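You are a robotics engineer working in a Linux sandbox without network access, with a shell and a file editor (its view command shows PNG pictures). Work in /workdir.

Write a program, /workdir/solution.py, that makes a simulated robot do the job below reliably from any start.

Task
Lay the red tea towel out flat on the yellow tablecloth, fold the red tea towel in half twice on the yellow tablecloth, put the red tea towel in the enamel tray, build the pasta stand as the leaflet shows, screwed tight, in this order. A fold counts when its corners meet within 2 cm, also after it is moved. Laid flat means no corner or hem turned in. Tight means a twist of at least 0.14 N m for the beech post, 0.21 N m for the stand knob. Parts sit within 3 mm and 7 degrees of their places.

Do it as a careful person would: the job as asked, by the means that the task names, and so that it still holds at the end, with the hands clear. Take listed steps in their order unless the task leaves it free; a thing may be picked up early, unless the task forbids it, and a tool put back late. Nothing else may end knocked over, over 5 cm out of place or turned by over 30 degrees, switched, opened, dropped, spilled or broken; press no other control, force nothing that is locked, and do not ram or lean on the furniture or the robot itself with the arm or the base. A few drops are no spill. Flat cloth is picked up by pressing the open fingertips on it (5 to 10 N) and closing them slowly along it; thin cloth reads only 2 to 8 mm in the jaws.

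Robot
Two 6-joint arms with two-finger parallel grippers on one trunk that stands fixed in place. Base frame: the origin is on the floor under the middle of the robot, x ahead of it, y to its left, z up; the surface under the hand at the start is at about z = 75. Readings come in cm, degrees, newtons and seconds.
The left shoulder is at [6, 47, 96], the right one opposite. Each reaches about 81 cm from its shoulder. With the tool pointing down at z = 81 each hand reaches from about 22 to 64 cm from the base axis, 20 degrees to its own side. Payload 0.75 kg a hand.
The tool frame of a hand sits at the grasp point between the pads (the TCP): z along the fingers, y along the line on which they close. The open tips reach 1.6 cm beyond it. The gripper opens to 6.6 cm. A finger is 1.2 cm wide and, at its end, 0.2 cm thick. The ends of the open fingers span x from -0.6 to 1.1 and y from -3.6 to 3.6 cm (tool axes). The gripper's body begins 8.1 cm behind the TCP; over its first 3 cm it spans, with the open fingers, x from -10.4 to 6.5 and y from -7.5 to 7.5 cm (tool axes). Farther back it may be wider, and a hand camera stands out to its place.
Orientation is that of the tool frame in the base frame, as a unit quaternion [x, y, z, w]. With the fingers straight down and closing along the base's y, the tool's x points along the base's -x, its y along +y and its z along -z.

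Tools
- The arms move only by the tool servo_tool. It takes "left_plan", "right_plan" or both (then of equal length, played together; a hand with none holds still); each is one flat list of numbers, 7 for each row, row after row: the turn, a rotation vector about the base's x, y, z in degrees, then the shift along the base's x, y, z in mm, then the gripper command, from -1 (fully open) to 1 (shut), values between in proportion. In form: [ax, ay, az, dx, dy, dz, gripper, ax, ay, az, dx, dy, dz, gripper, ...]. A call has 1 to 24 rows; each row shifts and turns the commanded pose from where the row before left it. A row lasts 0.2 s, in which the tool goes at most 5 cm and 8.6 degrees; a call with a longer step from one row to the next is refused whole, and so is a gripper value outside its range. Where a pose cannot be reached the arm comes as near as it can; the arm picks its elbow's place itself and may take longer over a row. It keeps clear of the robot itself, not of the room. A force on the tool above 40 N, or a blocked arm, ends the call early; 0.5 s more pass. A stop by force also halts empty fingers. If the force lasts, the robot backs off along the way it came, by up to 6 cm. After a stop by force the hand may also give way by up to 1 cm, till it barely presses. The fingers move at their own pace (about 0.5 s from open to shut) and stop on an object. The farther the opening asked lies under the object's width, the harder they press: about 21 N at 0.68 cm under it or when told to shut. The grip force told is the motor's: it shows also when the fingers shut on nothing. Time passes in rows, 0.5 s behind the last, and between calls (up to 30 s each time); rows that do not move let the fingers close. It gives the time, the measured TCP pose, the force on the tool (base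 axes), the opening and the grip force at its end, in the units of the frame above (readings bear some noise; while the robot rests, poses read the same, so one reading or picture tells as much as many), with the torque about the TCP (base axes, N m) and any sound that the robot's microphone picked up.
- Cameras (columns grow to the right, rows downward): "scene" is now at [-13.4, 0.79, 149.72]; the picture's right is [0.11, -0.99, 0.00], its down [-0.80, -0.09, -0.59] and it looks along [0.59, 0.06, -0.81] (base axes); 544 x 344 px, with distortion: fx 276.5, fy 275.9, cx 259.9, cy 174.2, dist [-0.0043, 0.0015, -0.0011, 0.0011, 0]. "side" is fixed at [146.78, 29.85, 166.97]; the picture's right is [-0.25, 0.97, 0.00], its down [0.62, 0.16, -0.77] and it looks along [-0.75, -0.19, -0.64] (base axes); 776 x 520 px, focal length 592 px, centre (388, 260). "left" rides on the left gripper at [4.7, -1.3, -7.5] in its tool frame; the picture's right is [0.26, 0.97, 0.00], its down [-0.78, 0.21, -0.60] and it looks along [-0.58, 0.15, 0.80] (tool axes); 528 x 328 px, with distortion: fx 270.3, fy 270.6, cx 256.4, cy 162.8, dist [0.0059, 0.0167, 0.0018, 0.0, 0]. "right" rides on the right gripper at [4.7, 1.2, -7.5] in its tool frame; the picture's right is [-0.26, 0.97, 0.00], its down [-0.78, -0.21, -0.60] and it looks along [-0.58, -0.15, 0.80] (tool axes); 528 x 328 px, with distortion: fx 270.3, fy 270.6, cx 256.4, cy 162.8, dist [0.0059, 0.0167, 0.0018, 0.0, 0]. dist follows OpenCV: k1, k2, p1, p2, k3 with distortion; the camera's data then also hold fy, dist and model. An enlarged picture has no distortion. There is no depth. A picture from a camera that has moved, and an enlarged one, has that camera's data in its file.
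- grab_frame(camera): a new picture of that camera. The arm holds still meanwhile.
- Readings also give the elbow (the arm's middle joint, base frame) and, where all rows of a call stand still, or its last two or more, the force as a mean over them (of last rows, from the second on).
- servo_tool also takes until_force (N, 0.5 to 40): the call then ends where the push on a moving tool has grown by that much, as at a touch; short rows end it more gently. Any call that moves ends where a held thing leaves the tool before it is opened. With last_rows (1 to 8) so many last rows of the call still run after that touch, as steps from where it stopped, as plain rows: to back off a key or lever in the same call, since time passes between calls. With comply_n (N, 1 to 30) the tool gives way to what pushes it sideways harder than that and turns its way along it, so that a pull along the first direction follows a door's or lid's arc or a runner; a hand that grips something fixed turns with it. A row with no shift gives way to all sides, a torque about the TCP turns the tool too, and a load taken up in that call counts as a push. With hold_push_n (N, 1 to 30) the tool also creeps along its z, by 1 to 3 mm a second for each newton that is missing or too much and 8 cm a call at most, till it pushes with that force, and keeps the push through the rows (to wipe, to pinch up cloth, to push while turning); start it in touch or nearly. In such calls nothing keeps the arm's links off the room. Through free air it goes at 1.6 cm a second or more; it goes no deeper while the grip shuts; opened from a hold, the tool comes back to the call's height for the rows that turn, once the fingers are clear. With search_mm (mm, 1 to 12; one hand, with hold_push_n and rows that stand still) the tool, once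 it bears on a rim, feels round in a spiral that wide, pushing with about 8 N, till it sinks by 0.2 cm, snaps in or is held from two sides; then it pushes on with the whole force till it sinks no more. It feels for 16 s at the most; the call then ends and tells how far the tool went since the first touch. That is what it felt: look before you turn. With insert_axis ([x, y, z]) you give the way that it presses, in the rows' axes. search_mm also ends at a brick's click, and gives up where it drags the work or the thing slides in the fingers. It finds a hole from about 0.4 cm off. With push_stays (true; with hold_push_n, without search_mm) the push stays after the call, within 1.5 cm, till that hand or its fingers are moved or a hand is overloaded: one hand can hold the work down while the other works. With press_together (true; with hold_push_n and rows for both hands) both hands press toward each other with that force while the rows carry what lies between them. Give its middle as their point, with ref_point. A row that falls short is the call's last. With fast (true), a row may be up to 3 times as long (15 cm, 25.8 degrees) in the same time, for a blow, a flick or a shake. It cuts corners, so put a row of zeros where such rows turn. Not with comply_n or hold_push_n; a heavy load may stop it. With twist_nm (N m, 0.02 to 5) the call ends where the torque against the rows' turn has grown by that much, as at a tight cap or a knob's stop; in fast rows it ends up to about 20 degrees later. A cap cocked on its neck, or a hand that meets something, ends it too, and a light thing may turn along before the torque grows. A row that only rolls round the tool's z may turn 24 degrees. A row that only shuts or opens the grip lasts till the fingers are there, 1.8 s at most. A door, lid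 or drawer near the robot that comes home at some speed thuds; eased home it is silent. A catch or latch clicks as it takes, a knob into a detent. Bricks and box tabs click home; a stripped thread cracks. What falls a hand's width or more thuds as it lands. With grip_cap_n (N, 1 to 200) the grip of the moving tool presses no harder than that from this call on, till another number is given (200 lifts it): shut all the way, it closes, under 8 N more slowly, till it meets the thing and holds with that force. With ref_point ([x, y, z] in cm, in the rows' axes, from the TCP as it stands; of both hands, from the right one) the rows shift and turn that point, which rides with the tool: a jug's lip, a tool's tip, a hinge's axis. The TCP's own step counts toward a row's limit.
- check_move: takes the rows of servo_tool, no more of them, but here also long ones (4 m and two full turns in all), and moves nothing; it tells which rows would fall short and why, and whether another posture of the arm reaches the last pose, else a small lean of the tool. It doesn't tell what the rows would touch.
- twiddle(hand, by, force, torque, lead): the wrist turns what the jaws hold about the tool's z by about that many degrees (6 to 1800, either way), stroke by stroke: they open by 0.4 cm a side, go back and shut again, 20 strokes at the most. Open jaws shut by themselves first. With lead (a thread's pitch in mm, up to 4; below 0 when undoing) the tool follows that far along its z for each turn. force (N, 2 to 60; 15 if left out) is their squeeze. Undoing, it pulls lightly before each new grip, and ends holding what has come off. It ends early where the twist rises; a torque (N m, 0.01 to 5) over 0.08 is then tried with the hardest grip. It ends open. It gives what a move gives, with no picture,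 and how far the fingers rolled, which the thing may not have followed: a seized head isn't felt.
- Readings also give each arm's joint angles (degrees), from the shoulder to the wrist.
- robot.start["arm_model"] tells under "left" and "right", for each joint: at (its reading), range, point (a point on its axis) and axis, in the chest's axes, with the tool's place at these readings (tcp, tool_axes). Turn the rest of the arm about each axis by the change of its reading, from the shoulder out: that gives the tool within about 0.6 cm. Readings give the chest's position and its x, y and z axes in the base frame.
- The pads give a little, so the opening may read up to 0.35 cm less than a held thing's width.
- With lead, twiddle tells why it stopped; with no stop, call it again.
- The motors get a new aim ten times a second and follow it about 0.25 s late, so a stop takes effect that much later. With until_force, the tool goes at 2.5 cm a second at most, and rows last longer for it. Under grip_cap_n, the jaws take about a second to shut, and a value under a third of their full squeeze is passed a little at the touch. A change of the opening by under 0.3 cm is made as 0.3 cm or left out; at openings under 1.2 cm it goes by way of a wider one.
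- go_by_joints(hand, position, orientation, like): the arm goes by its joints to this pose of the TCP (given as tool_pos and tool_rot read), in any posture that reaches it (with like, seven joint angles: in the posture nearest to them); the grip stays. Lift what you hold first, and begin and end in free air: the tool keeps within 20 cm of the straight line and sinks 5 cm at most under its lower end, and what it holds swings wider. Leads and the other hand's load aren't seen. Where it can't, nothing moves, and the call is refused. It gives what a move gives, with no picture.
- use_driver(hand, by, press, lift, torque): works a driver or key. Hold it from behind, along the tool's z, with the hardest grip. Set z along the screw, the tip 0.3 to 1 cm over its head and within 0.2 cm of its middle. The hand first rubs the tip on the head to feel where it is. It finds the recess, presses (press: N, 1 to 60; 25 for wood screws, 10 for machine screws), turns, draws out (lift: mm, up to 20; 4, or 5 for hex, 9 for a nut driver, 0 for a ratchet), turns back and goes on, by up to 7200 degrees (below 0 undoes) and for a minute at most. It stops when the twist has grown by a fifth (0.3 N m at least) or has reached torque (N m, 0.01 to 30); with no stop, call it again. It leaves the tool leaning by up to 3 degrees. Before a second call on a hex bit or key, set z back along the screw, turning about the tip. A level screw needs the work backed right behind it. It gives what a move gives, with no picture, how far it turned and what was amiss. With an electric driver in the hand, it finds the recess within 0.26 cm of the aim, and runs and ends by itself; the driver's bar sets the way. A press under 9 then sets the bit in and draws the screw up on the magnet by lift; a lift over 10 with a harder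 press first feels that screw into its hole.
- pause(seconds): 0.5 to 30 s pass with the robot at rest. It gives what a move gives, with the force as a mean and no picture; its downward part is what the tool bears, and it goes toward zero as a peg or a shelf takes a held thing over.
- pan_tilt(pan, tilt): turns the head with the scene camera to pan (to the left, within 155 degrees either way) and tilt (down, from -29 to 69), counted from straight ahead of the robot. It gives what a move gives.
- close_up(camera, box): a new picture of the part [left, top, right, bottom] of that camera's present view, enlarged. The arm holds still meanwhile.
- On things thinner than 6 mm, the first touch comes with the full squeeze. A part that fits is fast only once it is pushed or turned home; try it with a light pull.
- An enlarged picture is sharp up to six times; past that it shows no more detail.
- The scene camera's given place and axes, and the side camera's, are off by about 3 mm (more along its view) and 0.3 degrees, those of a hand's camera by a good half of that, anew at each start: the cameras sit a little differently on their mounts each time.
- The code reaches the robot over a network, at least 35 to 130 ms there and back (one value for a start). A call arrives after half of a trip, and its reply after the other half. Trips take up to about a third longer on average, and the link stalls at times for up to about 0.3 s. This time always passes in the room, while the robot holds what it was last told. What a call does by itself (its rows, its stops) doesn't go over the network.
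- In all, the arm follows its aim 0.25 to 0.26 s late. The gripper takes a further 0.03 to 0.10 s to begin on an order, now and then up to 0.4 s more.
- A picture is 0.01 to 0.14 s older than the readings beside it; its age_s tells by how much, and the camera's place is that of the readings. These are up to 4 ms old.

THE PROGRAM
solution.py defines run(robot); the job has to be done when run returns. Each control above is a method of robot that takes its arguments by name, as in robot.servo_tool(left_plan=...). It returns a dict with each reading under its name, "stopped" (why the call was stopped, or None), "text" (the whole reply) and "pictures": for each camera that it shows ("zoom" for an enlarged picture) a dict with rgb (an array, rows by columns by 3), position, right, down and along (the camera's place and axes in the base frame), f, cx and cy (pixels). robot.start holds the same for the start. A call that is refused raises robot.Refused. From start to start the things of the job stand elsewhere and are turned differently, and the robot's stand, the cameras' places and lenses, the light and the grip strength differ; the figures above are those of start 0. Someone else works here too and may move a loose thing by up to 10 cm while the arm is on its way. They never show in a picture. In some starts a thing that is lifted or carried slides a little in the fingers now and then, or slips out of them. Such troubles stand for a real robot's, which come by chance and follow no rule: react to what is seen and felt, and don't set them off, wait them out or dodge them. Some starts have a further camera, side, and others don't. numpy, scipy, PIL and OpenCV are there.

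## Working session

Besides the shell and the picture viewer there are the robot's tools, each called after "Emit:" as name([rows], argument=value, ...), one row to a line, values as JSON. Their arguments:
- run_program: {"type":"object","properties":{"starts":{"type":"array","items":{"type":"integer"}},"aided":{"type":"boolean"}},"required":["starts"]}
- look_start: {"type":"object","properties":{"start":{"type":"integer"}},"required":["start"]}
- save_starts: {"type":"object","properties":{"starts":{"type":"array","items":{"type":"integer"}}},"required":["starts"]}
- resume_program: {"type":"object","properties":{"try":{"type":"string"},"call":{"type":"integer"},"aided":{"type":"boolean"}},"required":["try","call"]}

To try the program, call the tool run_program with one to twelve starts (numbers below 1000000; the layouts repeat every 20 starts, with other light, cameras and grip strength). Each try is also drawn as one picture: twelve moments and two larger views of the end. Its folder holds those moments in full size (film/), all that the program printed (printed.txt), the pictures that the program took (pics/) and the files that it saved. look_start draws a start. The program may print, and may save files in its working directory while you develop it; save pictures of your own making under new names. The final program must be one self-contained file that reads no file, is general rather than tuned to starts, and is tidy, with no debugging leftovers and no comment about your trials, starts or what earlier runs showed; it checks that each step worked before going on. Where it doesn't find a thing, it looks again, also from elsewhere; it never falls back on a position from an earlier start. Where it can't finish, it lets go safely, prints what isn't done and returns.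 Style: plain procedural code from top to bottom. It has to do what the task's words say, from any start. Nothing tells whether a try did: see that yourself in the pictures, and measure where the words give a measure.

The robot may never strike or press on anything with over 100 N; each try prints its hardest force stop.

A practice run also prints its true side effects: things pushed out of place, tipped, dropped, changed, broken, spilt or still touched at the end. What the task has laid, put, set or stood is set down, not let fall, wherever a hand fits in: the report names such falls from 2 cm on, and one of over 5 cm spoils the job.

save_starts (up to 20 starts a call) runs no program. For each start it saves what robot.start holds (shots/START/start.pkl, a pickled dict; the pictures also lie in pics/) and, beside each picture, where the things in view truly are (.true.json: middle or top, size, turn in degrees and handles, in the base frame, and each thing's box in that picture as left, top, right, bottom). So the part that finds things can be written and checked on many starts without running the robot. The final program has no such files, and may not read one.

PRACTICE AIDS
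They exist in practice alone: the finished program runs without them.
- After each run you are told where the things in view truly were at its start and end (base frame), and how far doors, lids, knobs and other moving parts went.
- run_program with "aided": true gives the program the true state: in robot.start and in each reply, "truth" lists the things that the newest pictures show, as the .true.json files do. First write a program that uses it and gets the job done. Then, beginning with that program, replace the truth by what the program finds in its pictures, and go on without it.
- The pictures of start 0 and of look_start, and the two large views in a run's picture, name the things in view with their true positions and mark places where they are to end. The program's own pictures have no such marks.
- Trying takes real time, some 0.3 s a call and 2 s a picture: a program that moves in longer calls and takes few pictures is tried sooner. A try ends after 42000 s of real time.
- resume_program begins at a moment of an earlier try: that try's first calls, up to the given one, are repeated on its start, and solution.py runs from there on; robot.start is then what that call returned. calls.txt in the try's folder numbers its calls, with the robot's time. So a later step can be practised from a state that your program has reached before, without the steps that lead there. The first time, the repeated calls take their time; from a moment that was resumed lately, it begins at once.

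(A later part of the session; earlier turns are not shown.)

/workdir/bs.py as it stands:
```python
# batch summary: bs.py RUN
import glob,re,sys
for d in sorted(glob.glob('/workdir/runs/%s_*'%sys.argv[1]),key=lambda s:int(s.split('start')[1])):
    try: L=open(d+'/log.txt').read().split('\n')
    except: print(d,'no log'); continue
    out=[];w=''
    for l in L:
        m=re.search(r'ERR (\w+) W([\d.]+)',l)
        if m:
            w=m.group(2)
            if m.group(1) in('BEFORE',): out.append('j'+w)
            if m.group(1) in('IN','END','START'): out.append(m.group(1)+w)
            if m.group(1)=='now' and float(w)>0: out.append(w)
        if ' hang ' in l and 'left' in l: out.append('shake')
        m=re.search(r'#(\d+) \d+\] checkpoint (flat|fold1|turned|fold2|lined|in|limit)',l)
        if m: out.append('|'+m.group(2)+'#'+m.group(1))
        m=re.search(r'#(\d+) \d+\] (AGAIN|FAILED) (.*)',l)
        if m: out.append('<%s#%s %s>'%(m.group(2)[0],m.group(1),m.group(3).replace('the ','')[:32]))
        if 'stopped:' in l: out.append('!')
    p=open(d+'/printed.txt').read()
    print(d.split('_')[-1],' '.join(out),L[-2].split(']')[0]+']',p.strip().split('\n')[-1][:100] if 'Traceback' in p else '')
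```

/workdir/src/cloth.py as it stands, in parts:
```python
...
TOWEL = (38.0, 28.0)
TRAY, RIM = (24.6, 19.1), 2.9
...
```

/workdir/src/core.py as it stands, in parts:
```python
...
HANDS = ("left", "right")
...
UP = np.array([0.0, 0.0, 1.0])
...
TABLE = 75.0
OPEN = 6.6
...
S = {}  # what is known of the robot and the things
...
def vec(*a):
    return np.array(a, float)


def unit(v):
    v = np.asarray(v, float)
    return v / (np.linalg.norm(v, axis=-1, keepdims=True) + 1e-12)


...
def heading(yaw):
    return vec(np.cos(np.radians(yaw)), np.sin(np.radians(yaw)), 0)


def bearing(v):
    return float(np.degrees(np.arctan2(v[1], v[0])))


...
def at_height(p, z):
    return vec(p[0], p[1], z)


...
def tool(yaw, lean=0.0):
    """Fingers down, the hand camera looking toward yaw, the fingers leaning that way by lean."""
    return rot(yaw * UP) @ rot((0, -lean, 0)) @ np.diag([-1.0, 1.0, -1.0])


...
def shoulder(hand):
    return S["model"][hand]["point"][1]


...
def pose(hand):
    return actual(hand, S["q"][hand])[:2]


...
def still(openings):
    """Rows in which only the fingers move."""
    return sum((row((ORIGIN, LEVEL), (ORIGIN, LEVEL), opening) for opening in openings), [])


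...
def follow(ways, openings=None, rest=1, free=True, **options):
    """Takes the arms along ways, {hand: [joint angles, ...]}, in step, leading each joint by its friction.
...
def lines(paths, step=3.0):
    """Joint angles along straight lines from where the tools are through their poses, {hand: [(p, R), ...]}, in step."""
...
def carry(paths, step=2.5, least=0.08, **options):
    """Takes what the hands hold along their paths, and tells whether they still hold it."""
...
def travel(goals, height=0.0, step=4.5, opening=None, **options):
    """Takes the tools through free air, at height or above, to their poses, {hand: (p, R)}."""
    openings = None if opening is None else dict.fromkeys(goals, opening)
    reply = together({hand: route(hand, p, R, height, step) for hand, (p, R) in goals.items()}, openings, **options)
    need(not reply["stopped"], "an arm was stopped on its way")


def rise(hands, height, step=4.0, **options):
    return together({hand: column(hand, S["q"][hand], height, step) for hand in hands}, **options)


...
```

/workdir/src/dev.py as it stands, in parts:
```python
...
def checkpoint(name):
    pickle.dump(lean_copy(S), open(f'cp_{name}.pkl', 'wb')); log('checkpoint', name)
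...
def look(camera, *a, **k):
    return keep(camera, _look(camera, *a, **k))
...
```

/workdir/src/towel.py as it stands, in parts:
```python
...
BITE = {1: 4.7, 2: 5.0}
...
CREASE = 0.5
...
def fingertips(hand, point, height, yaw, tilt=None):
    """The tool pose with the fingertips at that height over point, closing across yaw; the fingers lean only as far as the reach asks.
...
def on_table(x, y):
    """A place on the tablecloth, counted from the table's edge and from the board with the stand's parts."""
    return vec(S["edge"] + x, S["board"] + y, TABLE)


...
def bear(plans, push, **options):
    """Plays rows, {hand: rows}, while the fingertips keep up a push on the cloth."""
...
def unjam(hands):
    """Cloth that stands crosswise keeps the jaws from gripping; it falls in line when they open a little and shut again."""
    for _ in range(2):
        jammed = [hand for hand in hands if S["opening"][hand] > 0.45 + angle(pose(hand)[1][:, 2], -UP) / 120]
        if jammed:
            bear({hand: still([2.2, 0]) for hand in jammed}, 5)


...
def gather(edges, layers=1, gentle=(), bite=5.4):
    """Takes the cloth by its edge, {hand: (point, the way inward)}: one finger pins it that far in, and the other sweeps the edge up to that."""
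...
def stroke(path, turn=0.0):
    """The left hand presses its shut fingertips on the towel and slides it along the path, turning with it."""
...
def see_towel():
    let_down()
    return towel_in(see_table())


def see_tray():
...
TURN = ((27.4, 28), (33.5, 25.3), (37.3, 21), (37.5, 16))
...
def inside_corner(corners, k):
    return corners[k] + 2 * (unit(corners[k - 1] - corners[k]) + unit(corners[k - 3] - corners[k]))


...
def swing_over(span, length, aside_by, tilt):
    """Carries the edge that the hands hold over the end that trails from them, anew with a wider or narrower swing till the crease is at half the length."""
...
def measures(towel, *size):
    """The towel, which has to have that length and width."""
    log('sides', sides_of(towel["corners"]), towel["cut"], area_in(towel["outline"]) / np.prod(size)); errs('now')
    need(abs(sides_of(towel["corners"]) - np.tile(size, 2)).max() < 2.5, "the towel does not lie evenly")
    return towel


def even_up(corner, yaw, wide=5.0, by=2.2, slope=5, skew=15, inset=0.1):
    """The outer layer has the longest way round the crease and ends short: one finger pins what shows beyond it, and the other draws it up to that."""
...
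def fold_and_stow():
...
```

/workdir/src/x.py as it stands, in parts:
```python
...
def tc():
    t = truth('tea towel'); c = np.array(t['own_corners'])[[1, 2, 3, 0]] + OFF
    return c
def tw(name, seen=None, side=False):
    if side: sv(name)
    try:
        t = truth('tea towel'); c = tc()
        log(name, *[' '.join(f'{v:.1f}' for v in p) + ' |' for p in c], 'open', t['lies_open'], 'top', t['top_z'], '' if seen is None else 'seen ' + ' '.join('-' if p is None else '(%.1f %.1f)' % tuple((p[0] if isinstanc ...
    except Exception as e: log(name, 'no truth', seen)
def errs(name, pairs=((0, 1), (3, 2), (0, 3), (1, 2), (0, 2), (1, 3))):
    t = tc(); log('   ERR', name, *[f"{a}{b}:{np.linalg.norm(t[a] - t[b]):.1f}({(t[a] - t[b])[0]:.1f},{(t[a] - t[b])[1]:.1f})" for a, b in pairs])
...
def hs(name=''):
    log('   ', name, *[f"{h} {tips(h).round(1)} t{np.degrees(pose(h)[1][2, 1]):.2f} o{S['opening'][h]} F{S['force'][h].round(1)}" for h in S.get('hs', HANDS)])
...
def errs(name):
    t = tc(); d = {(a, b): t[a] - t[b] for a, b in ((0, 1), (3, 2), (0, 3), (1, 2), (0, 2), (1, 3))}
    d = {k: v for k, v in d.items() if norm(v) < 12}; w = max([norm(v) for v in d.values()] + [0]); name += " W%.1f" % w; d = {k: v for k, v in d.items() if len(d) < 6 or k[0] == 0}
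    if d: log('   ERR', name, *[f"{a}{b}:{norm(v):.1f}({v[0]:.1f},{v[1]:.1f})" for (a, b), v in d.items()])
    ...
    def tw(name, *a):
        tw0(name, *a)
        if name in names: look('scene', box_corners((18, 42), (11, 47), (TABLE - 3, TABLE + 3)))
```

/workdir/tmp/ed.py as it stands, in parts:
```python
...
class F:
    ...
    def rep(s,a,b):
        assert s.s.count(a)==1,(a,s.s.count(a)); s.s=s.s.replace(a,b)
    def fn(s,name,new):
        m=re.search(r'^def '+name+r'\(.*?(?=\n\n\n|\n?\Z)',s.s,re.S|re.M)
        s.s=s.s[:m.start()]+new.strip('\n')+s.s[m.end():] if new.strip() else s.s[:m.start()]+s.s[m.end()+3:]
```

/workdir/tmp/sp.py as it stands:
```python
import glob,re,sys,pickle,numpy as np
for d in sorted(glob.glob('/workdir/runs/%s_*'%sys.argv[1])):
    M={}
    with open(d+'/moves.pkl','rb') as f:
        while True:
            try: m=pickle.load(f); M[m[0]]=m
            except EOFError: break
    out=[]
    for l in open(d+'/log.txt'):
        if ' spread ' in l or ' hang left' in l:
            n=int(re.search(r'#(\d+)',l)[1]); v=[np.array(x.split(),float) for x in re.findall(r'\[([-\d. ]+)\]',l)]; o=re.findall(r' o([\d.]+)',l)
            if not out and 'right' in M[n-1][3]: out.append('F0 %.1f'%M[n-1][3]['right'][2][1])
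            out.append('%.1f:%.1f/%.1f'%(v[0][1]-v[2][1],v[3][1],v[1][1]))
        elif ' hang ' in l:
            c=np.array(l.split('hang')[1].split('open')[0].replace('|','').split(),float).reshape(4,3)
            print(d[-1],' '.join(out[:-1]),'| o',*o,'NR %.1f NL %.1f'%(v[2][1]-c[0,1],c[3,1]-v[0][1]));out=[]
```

```bash
cd /workdir
cat > tmp/p.py <<'E'
import sys; sys.path.append('tmp')
from ed import F
with F('towel') as f:
    f.rep("CREASE = 0.5\n","")
    f.rep("def swing_over(span, length, aside_by, tilt):","def swing_over(span, length, aside_by, tilt, spare):")
    f.rep("radii = np.full(2, length / 2 - 6)","radii = length / 2 - 6.5 + 1.5 * spare")
    f.rep("length / 2 - CREASE)","length / 2 - spare)")
    f.rep("crease + CREASE - edge","crease + spare - edge")
    f.rep("length, 0.5, -20)","length, 0.5, -20, vec(0.6, 0.9))")
    f.rep("length, -0.5, 9)","length, -0.5, 9, vec(0.5, 0.5))")
    f.rep("def measures(towel, *size):","def measures(towel, *size, within=2.5):")
    f.rep(".max() < 2.5, \"the towel does not lie evenly\")",".max() < within, \"the towel does not lie evenly\")")
    f.rep('''TOWEL[0] / 2, TOWEL[1])["corners"]
    stroke([inside_corner(corners, 2), *(on_table(*at) for at in TURN)], -60)
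''','''TOWEL[0] / 2, TOWEL[1], within=4.5)["corners"]
    stroke([inside_corner(corners, 2), *(on_table(*at) for at in TURN)], -60)


def pat(corner, inward):
    """Presses down a corner that a grip has left curled up."""
    yaw, floor = bearing(corner - shoulder("left")), corner[2] - TABLE
    travel({"left": fingertips("left", corner + 3 * inward, floor + 3.5, yaw, 0)}, TABLE + 8, opening=0, rest=0)
    for far in (2.6, 1.5):
        carry({"left": [fingertips("left", corner + at * inward, floor + height, yaw, 0) for at, height in ((far + 0.5, 2), (far, 0.9))]}, 1.0, 0)
        bear({"left": still([0] * 3)}, 3)
        hs('pat')
    rise(["left"], TABLE + 5, rest=0)
    errs('PATTED')


def pat_corners(*which):
    corners = see_towel()["corners"]
    for k in which:
        pat(corners[k], unit(inside_corner(corners, k) - corners[k]))
''')
    f.rep("def gather(edges, layers=1, gentle=(), bite=5.4):","def gather(edges, layers=1, gentle=(), bite=5.4, lead=0.0):")
    f.rep("7, gentle, 0.8 * (layers > 1))","7, gentle, lead)")
    f.rep('''    hs("pressed")
''','''    hs("pressed"); peek(layers == 2)
''')
    f.rep("4, bite=bite)","4, bite=bite, lead=0.8)")
    f.rep("BITE = {1: 4.7, 2: 5.0}","BITE = {1: 4.7, 2: 5.0}\nLEAD = {1: 0.0, 2: 0.8}")
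    f.rep('''bite=BITE[layers])
    hs('shut')
    unjam(HANDS)
''','''bite=BITE[layers], lead=LEAD[layers])
    hs('shut'); peek(layers == 2)
    if layers == 1:
        unjam(HANDS)
    else:
        follow(lines({hand: [(pose(hand)[0] + 0.5 * UP, pose(hand)[1])] for hand in HANDS}, 0.13))
        hs('bear'); peek(True)
''')
    f.rep("clear = vec(middle[0], (tray[0][1] + goal[0][1]) / 2, TABLE), yaw","clear = vec(middle[0], 0.3 * middle[1] + 0.7 * max(tray[0][1], goal[0][1]), TABLE), yaw")
    f.rep("vec(*TRAY) / 2 + 1).all()","vec(*TRAY) / 2 + 1.8).all()")
    f.fn('fold_and_stow','''def fold_and_stow():
    attempt(lay_flat, tries=8)
    attempt(fold_once)
    checkpoint('fold1')
    attempt(turn_round)
    attempt(pat_corners, 2, 3)
    checkpoint('turned')
    attempt(fold_again)
    checkpoint('fold2')
    attempt(even_up_on_table)
    attempt(line_up_tray)
    checkpoint('lined')
    attempt(draw_into_tray)
    checkpoint('in')
    attempt(even_up_in_tray)
''')
E
python3 tmp/p.py; cat >> src/x.py <<'E'
import os
try: START = int(os.getcwd().split('start')[-1])
except ValueError: START = 0
def peek(on):
    if on: look('left')
def views(corner, yaw):
    # the corner stack from two sides
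    for a in (-50, -110):
        R = tool(yaw + a); p = at_height(corner, TABLE + 6.5) + 0.0 * heading(yaw + a)
        travel({'left': fingertips('left', p, 5, yaw + a, 0)}, TABLE + 7, opening=OPEN); look('left'); tw('before')
E
cat > src/t2.py <<'E'
LIMIT = 1500
def build_stand(): pass
_attempt = attempt
def attempt(step, *a, tries=3):
    if step is move_tray and a[0] is S.get('home'): return
    return _attempt(step, *a, tries=1 if step is fold_and_stow else 4 if step is lay_flat else 2)
BITE[2], LEAD[2] = [(4.5, 0.3), (5.0, 0.3), (4.5, 0.8), (4.0, 0.4)][START // 20 % 4]
def even_up_on_table():
    errs('F2'); pat_corners(3); c = see_towel()['corners']; views(c[3], 0)
def even_up_in_tray():
    c = tc(); corner = at_height(c[3], 75.4); pat(corner, heading(-45)); views(corner, 0)
    c = tc()
    if c[3, 0] - c[2, 0] > 1.2:
        middle, yaw = see_tray()
        even_up(middle - 7 * heading(yaw - 90) + 9.5 * heading(yaw) + 0.4 * UP, yaw - 90); pat(at_height(tc()[3], 75.4), heading(-45))
E
sed -i "s/if m.group(1) in('IN','END','START'): out.append(m.group(1)+w)/if m.group(1) in('IN','END','START','F2','PATTED'): out.append(m.group(1)[:2].lower()+':'+w)/" bs.py; ./mk.sh t2; ls tmp/d*.py; sed -n 1,40p tmp/d3.py
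```

```text
call 52
tmp/d1.py
tmp/d2.py
tmp/d2x.py
tmp/d3.py
tmp/dry.py
exec(open('/workdir/tmp/dry.py').read())
VERB=int(sys.argv[1]) if len(sys.argv)>1 else 0
H=(34,20,42,32,31,40,25,30); ROPE=(42,19,55,15,68,26,55,28); ROPE2=(26,14.5,45,14,68,26,45,28); TRI=(27,24,44,14,44,47,27,40); CR=(26,15,62,16,60,37,27,34); OV=(22,14,54,14,54,42,22,42); FL=(25.5,14.5,63,14.5,63,42.2,25.5,42.2)
seq=[H,ROPE,ROPE,ROPE2,TRI,OV,CR,CR,CR,OV,FL,FL,(22,14,35,14,35,42,22,42),(25,14,44,14,44,42,25,42),(25,14,44,14,44,42,25,42),
     (25.5,15,53,15,53,34,25.5,34),(22,13,31,13,31,32,22,32),(24.5,13,38.5,13,38.5,32,24.5,32)]; n=[0]
def pts(a): return np.c_[np.reshape(a,(-1,2)),np.full(len(a)//2,75.)]
def see_(pic):
    c=pts(seq[min(n[0],len(seq)-1)]); n[0]+=1; print('see',sys._getframe(2).f_code.co_name,c[:,:2].ravel()); return dict(pic=None,outline=np.vstack([np.linspace(a,b,80) for a,b in zip(c,np.roll(c,-1,0))]),corners=c,cut=0.2,middle=c.mean(0))
def close_(d,p,*a):
    for h in d:
        pp,RR=ns['pose'](h); ns['move'](h,pp+5.7*d[h]-0.6*ns['UP'],RR); S['opening'][h]=.3; S['grip'][h]=0
no=lambda *a,**k:0
Z=np.zeros((320,390),bool); S['towel']=pts((1,2,3,4,5,9)); tray=[(np.array([40,48.,75]),10)]
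_mt=ns['move_tray']; _lg=ns['let_go']
def lg(*h,**k):
    f=sys._getframe(1)
    if f.f_code.co_name=='move_tray': tray[0]=f.f_locals['goal']
    _lg(*h,**k)
T=Z.copy(); T[140:160,290:320]=1
ns.update(tw=no,towel_in=see_,errs=no,press=no,bear=no,close_along=close_,see_table=no,free_area=lambda m:(22.3,11.6),table_map=lambda p,z=0:dict(towel=T if z else Z,bare=Z),tray_in=lambda p:tray[0],let_go=lg,
  spread=lambda m:m-2.6,pattern_of=lambda t:[np.zeros(int(10*ns['sides_of'](t['corners'])[0]))]*5,top_check=no,overhang=lambda p,g:(pts((21.8,14.3,21.8,14.3+(27.5 if len(p[0])>330 else 19))),g),trailing=lambda l:np.array([l-3.2]*2),get_ready=lambda:ns['park'](),build_stand=no)
ns['setup']=no
ns['run'](R)
for hs_ in (['left'],['right'],['left','right']):
  for hh in (35,8):
    ns['travel']({h:ns['fingertips'](h,np.array([25,14+25*(h=='left'),75.]),hh,90) for h in hs_})
    for h in hs_: S['grip'][h]=0; S['opening'][h]=.3
    ns['let_down'](); print('let down',hs_)
```

```bash
cd /workdir && cat tmp/dry.py | cut -c1-220 | head -40; cat > tmp/d4.py <<'E'
exec(open('/workdir/tmp/dry.py').read())
no=lambda *a,**k:0
ns.update(tw=no,errs=no,press=no,bear=no,look=no)
exec(open('/workdir/src/x.py').read().split('def peek')[1].join(['def peek','']),ns)
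v=ns['vec'];ns['park']()
for c in ((24.5,33,75),(26,28,75),(44,36,75.4),(49,35,75.4),(62,35,75),(31,28,75)):
    ns['pat'](v(*c),ns['heading'](-45)); ns['views'](v(*c),0) if c[0]<50 else 0; print(c,'ok')
E
python3 tmp/d4.py 2>&1 | tail -12
```

```text
# dry run of solution.py against a kinematic stand-in (reach check only)
import sys,pickle,numpy as np,os
os.chdir('/tmp');ns={};exec(compile(open('/workdir/solution.py').read(),'s','exec'),ns)
st=pickle.load(open('/workdir/shots/0/start.pkl','rb'))
class R: start=st
ns['setup'](R);ns['mount_cameras'](st)
S=ns['S'];old=pickle.load(open('/workdir/runs/011_start0/cp_cal.pkl','rb'))
for k in ('errors','mount','parts'): S[k]=old[k]
VERB=1
def follow_(ways,openings=None,rest=1,free=True,**o):
    S['grip'].update(openings or {})
    for h,w in ways.items():
        w=np.array([S['q'][h],*w]);S['q'][h]=w[-1];S['aim'][h]=ns['forward'](h,w[-1])[1]
        if len(w)>4 and VERB:print(sys._getframe(2).f_code.co_name,h,len(w),'maxstep',abs(np.diff(w,axis=0)).max().round(0),'lo',w.min(0).round(0),'hi',w.max(0).round(0),ns['tips'](h).round(1))
    return dict(stopped=None)
ns['follow']=follow_
for k in ('log','hs','sz','sv','tp','checkpoint','text','text2','bias'): ns[k]=lambda *a,**k:None
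ns['look']=lambda *a,**k:dict(S['lens']['scene'])
for k in ('spot','see_held','gauge','spot_stand','seated'): ns[k]=lambda *a,**k:True
ns['fit_stand']=lambda *a,**k:(ns['foot'](),ns['stand_yaw'](),1)
def see_rods_():
    c=-np.ones(8);c[S['filled']]=1
    if 'right' not in S['held']: c[:]=np.where(c>0,1,0.01)
    return c,np.zeros(8)
ns['see_rods']=see_rods_
ns['building_site']=lambda:np.array([43,20.5,75.])
ns['call']=lambda *a,**k:dict(stopped=None)
def roll_(hand,by,*a,**k):
    S['q'][hand]=S['q'][hand]-np.r_[np.zeros(5),by];assert abs(S['q'][hand][5])<175,S['q'];print('roll',round(by),S['q'][hand][5].round());return by,'twist_nm' in k
ns['roll']=roll_
def wind_(hand,j): S['q'][hand]=np.r_[S['q'][hand][:5],j]
ns['wind_to']=wind_
def grip_(hand,o,**k):
    who=sys._getframe(1)
    if who.f_code.co_name=='regrip' and o==0: S['opening'][hand]=ns['WIDTH'][who.f_locals['name']]-.15
    else: S['opening'][hand]=ns['WIDTH'][ns['kind_of'](S['held'][hand][0])]-.15 if hand in S['held'] and o==0 else max(o,3)
    return S['opening'][hand]
ns['grip']=grip_
globals().update(ns)
travel left 6 maxstep 9.0 lo [ 16.  30.  92.   3.  53. -37.] hi [16. 34. 96.  3. 56. -2.] [49. 35. 80.]
travel left 8 maxstep 9.0 lo [ 16.  29.  96.   3.  53. -97.] hi [ 16.  30.  97.   3.  53. -37.] [49. 35. 80.]
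(49, 35, 75.4) ok
travel left 14 maxstep 9.0 lo [ 13.  28.  46.   2.  53. -97.] hi [16. 57. 97.  3. 72. -1.] [64.1 32.9 78.5]
pat left 5 maxstep 3.0 lo [13. 56. 48.  2. 63. -1.] hi [14. 58. 52.  2. 69. -1.] [63.8 33.2 75.9]
pat left 5 maxstep 2.0 lo [13. 57. 49.  2. 65. -2.] hi [13. 58. 52.  2. 69. -1.] [63.1 33.9 75.9]
(62, 35, 75) ok
travel left 12 maxstep 8.0 lo [13. 13. 50.  2. 40. -2.] hi [ 38.  55. 122.   3.  73.  -2.] [33.1 25.9 78.5]
pat left 5 maxstep 1.0 lo [ 38.  17. 122.   3.  35.  -2.] hi [ 38.  21. 123.   3.  40.  -2.] [32.8 26.2 75.9]
pat left 5 maxstep 1.0 lo [ 38.  18. 123.   3.  34.  -2.] hi [ 38.  21. 126.   3.  36.  -2.] [32.1 26.9 75.9]
travel left 8 maxstep 8.0 lo [ 38.  11. 128.   3.  40. -75.] hi [ 38.  11. 128.   3.  40. -15.] [31. 28. 80.]
(31, 28, 75) ok
```

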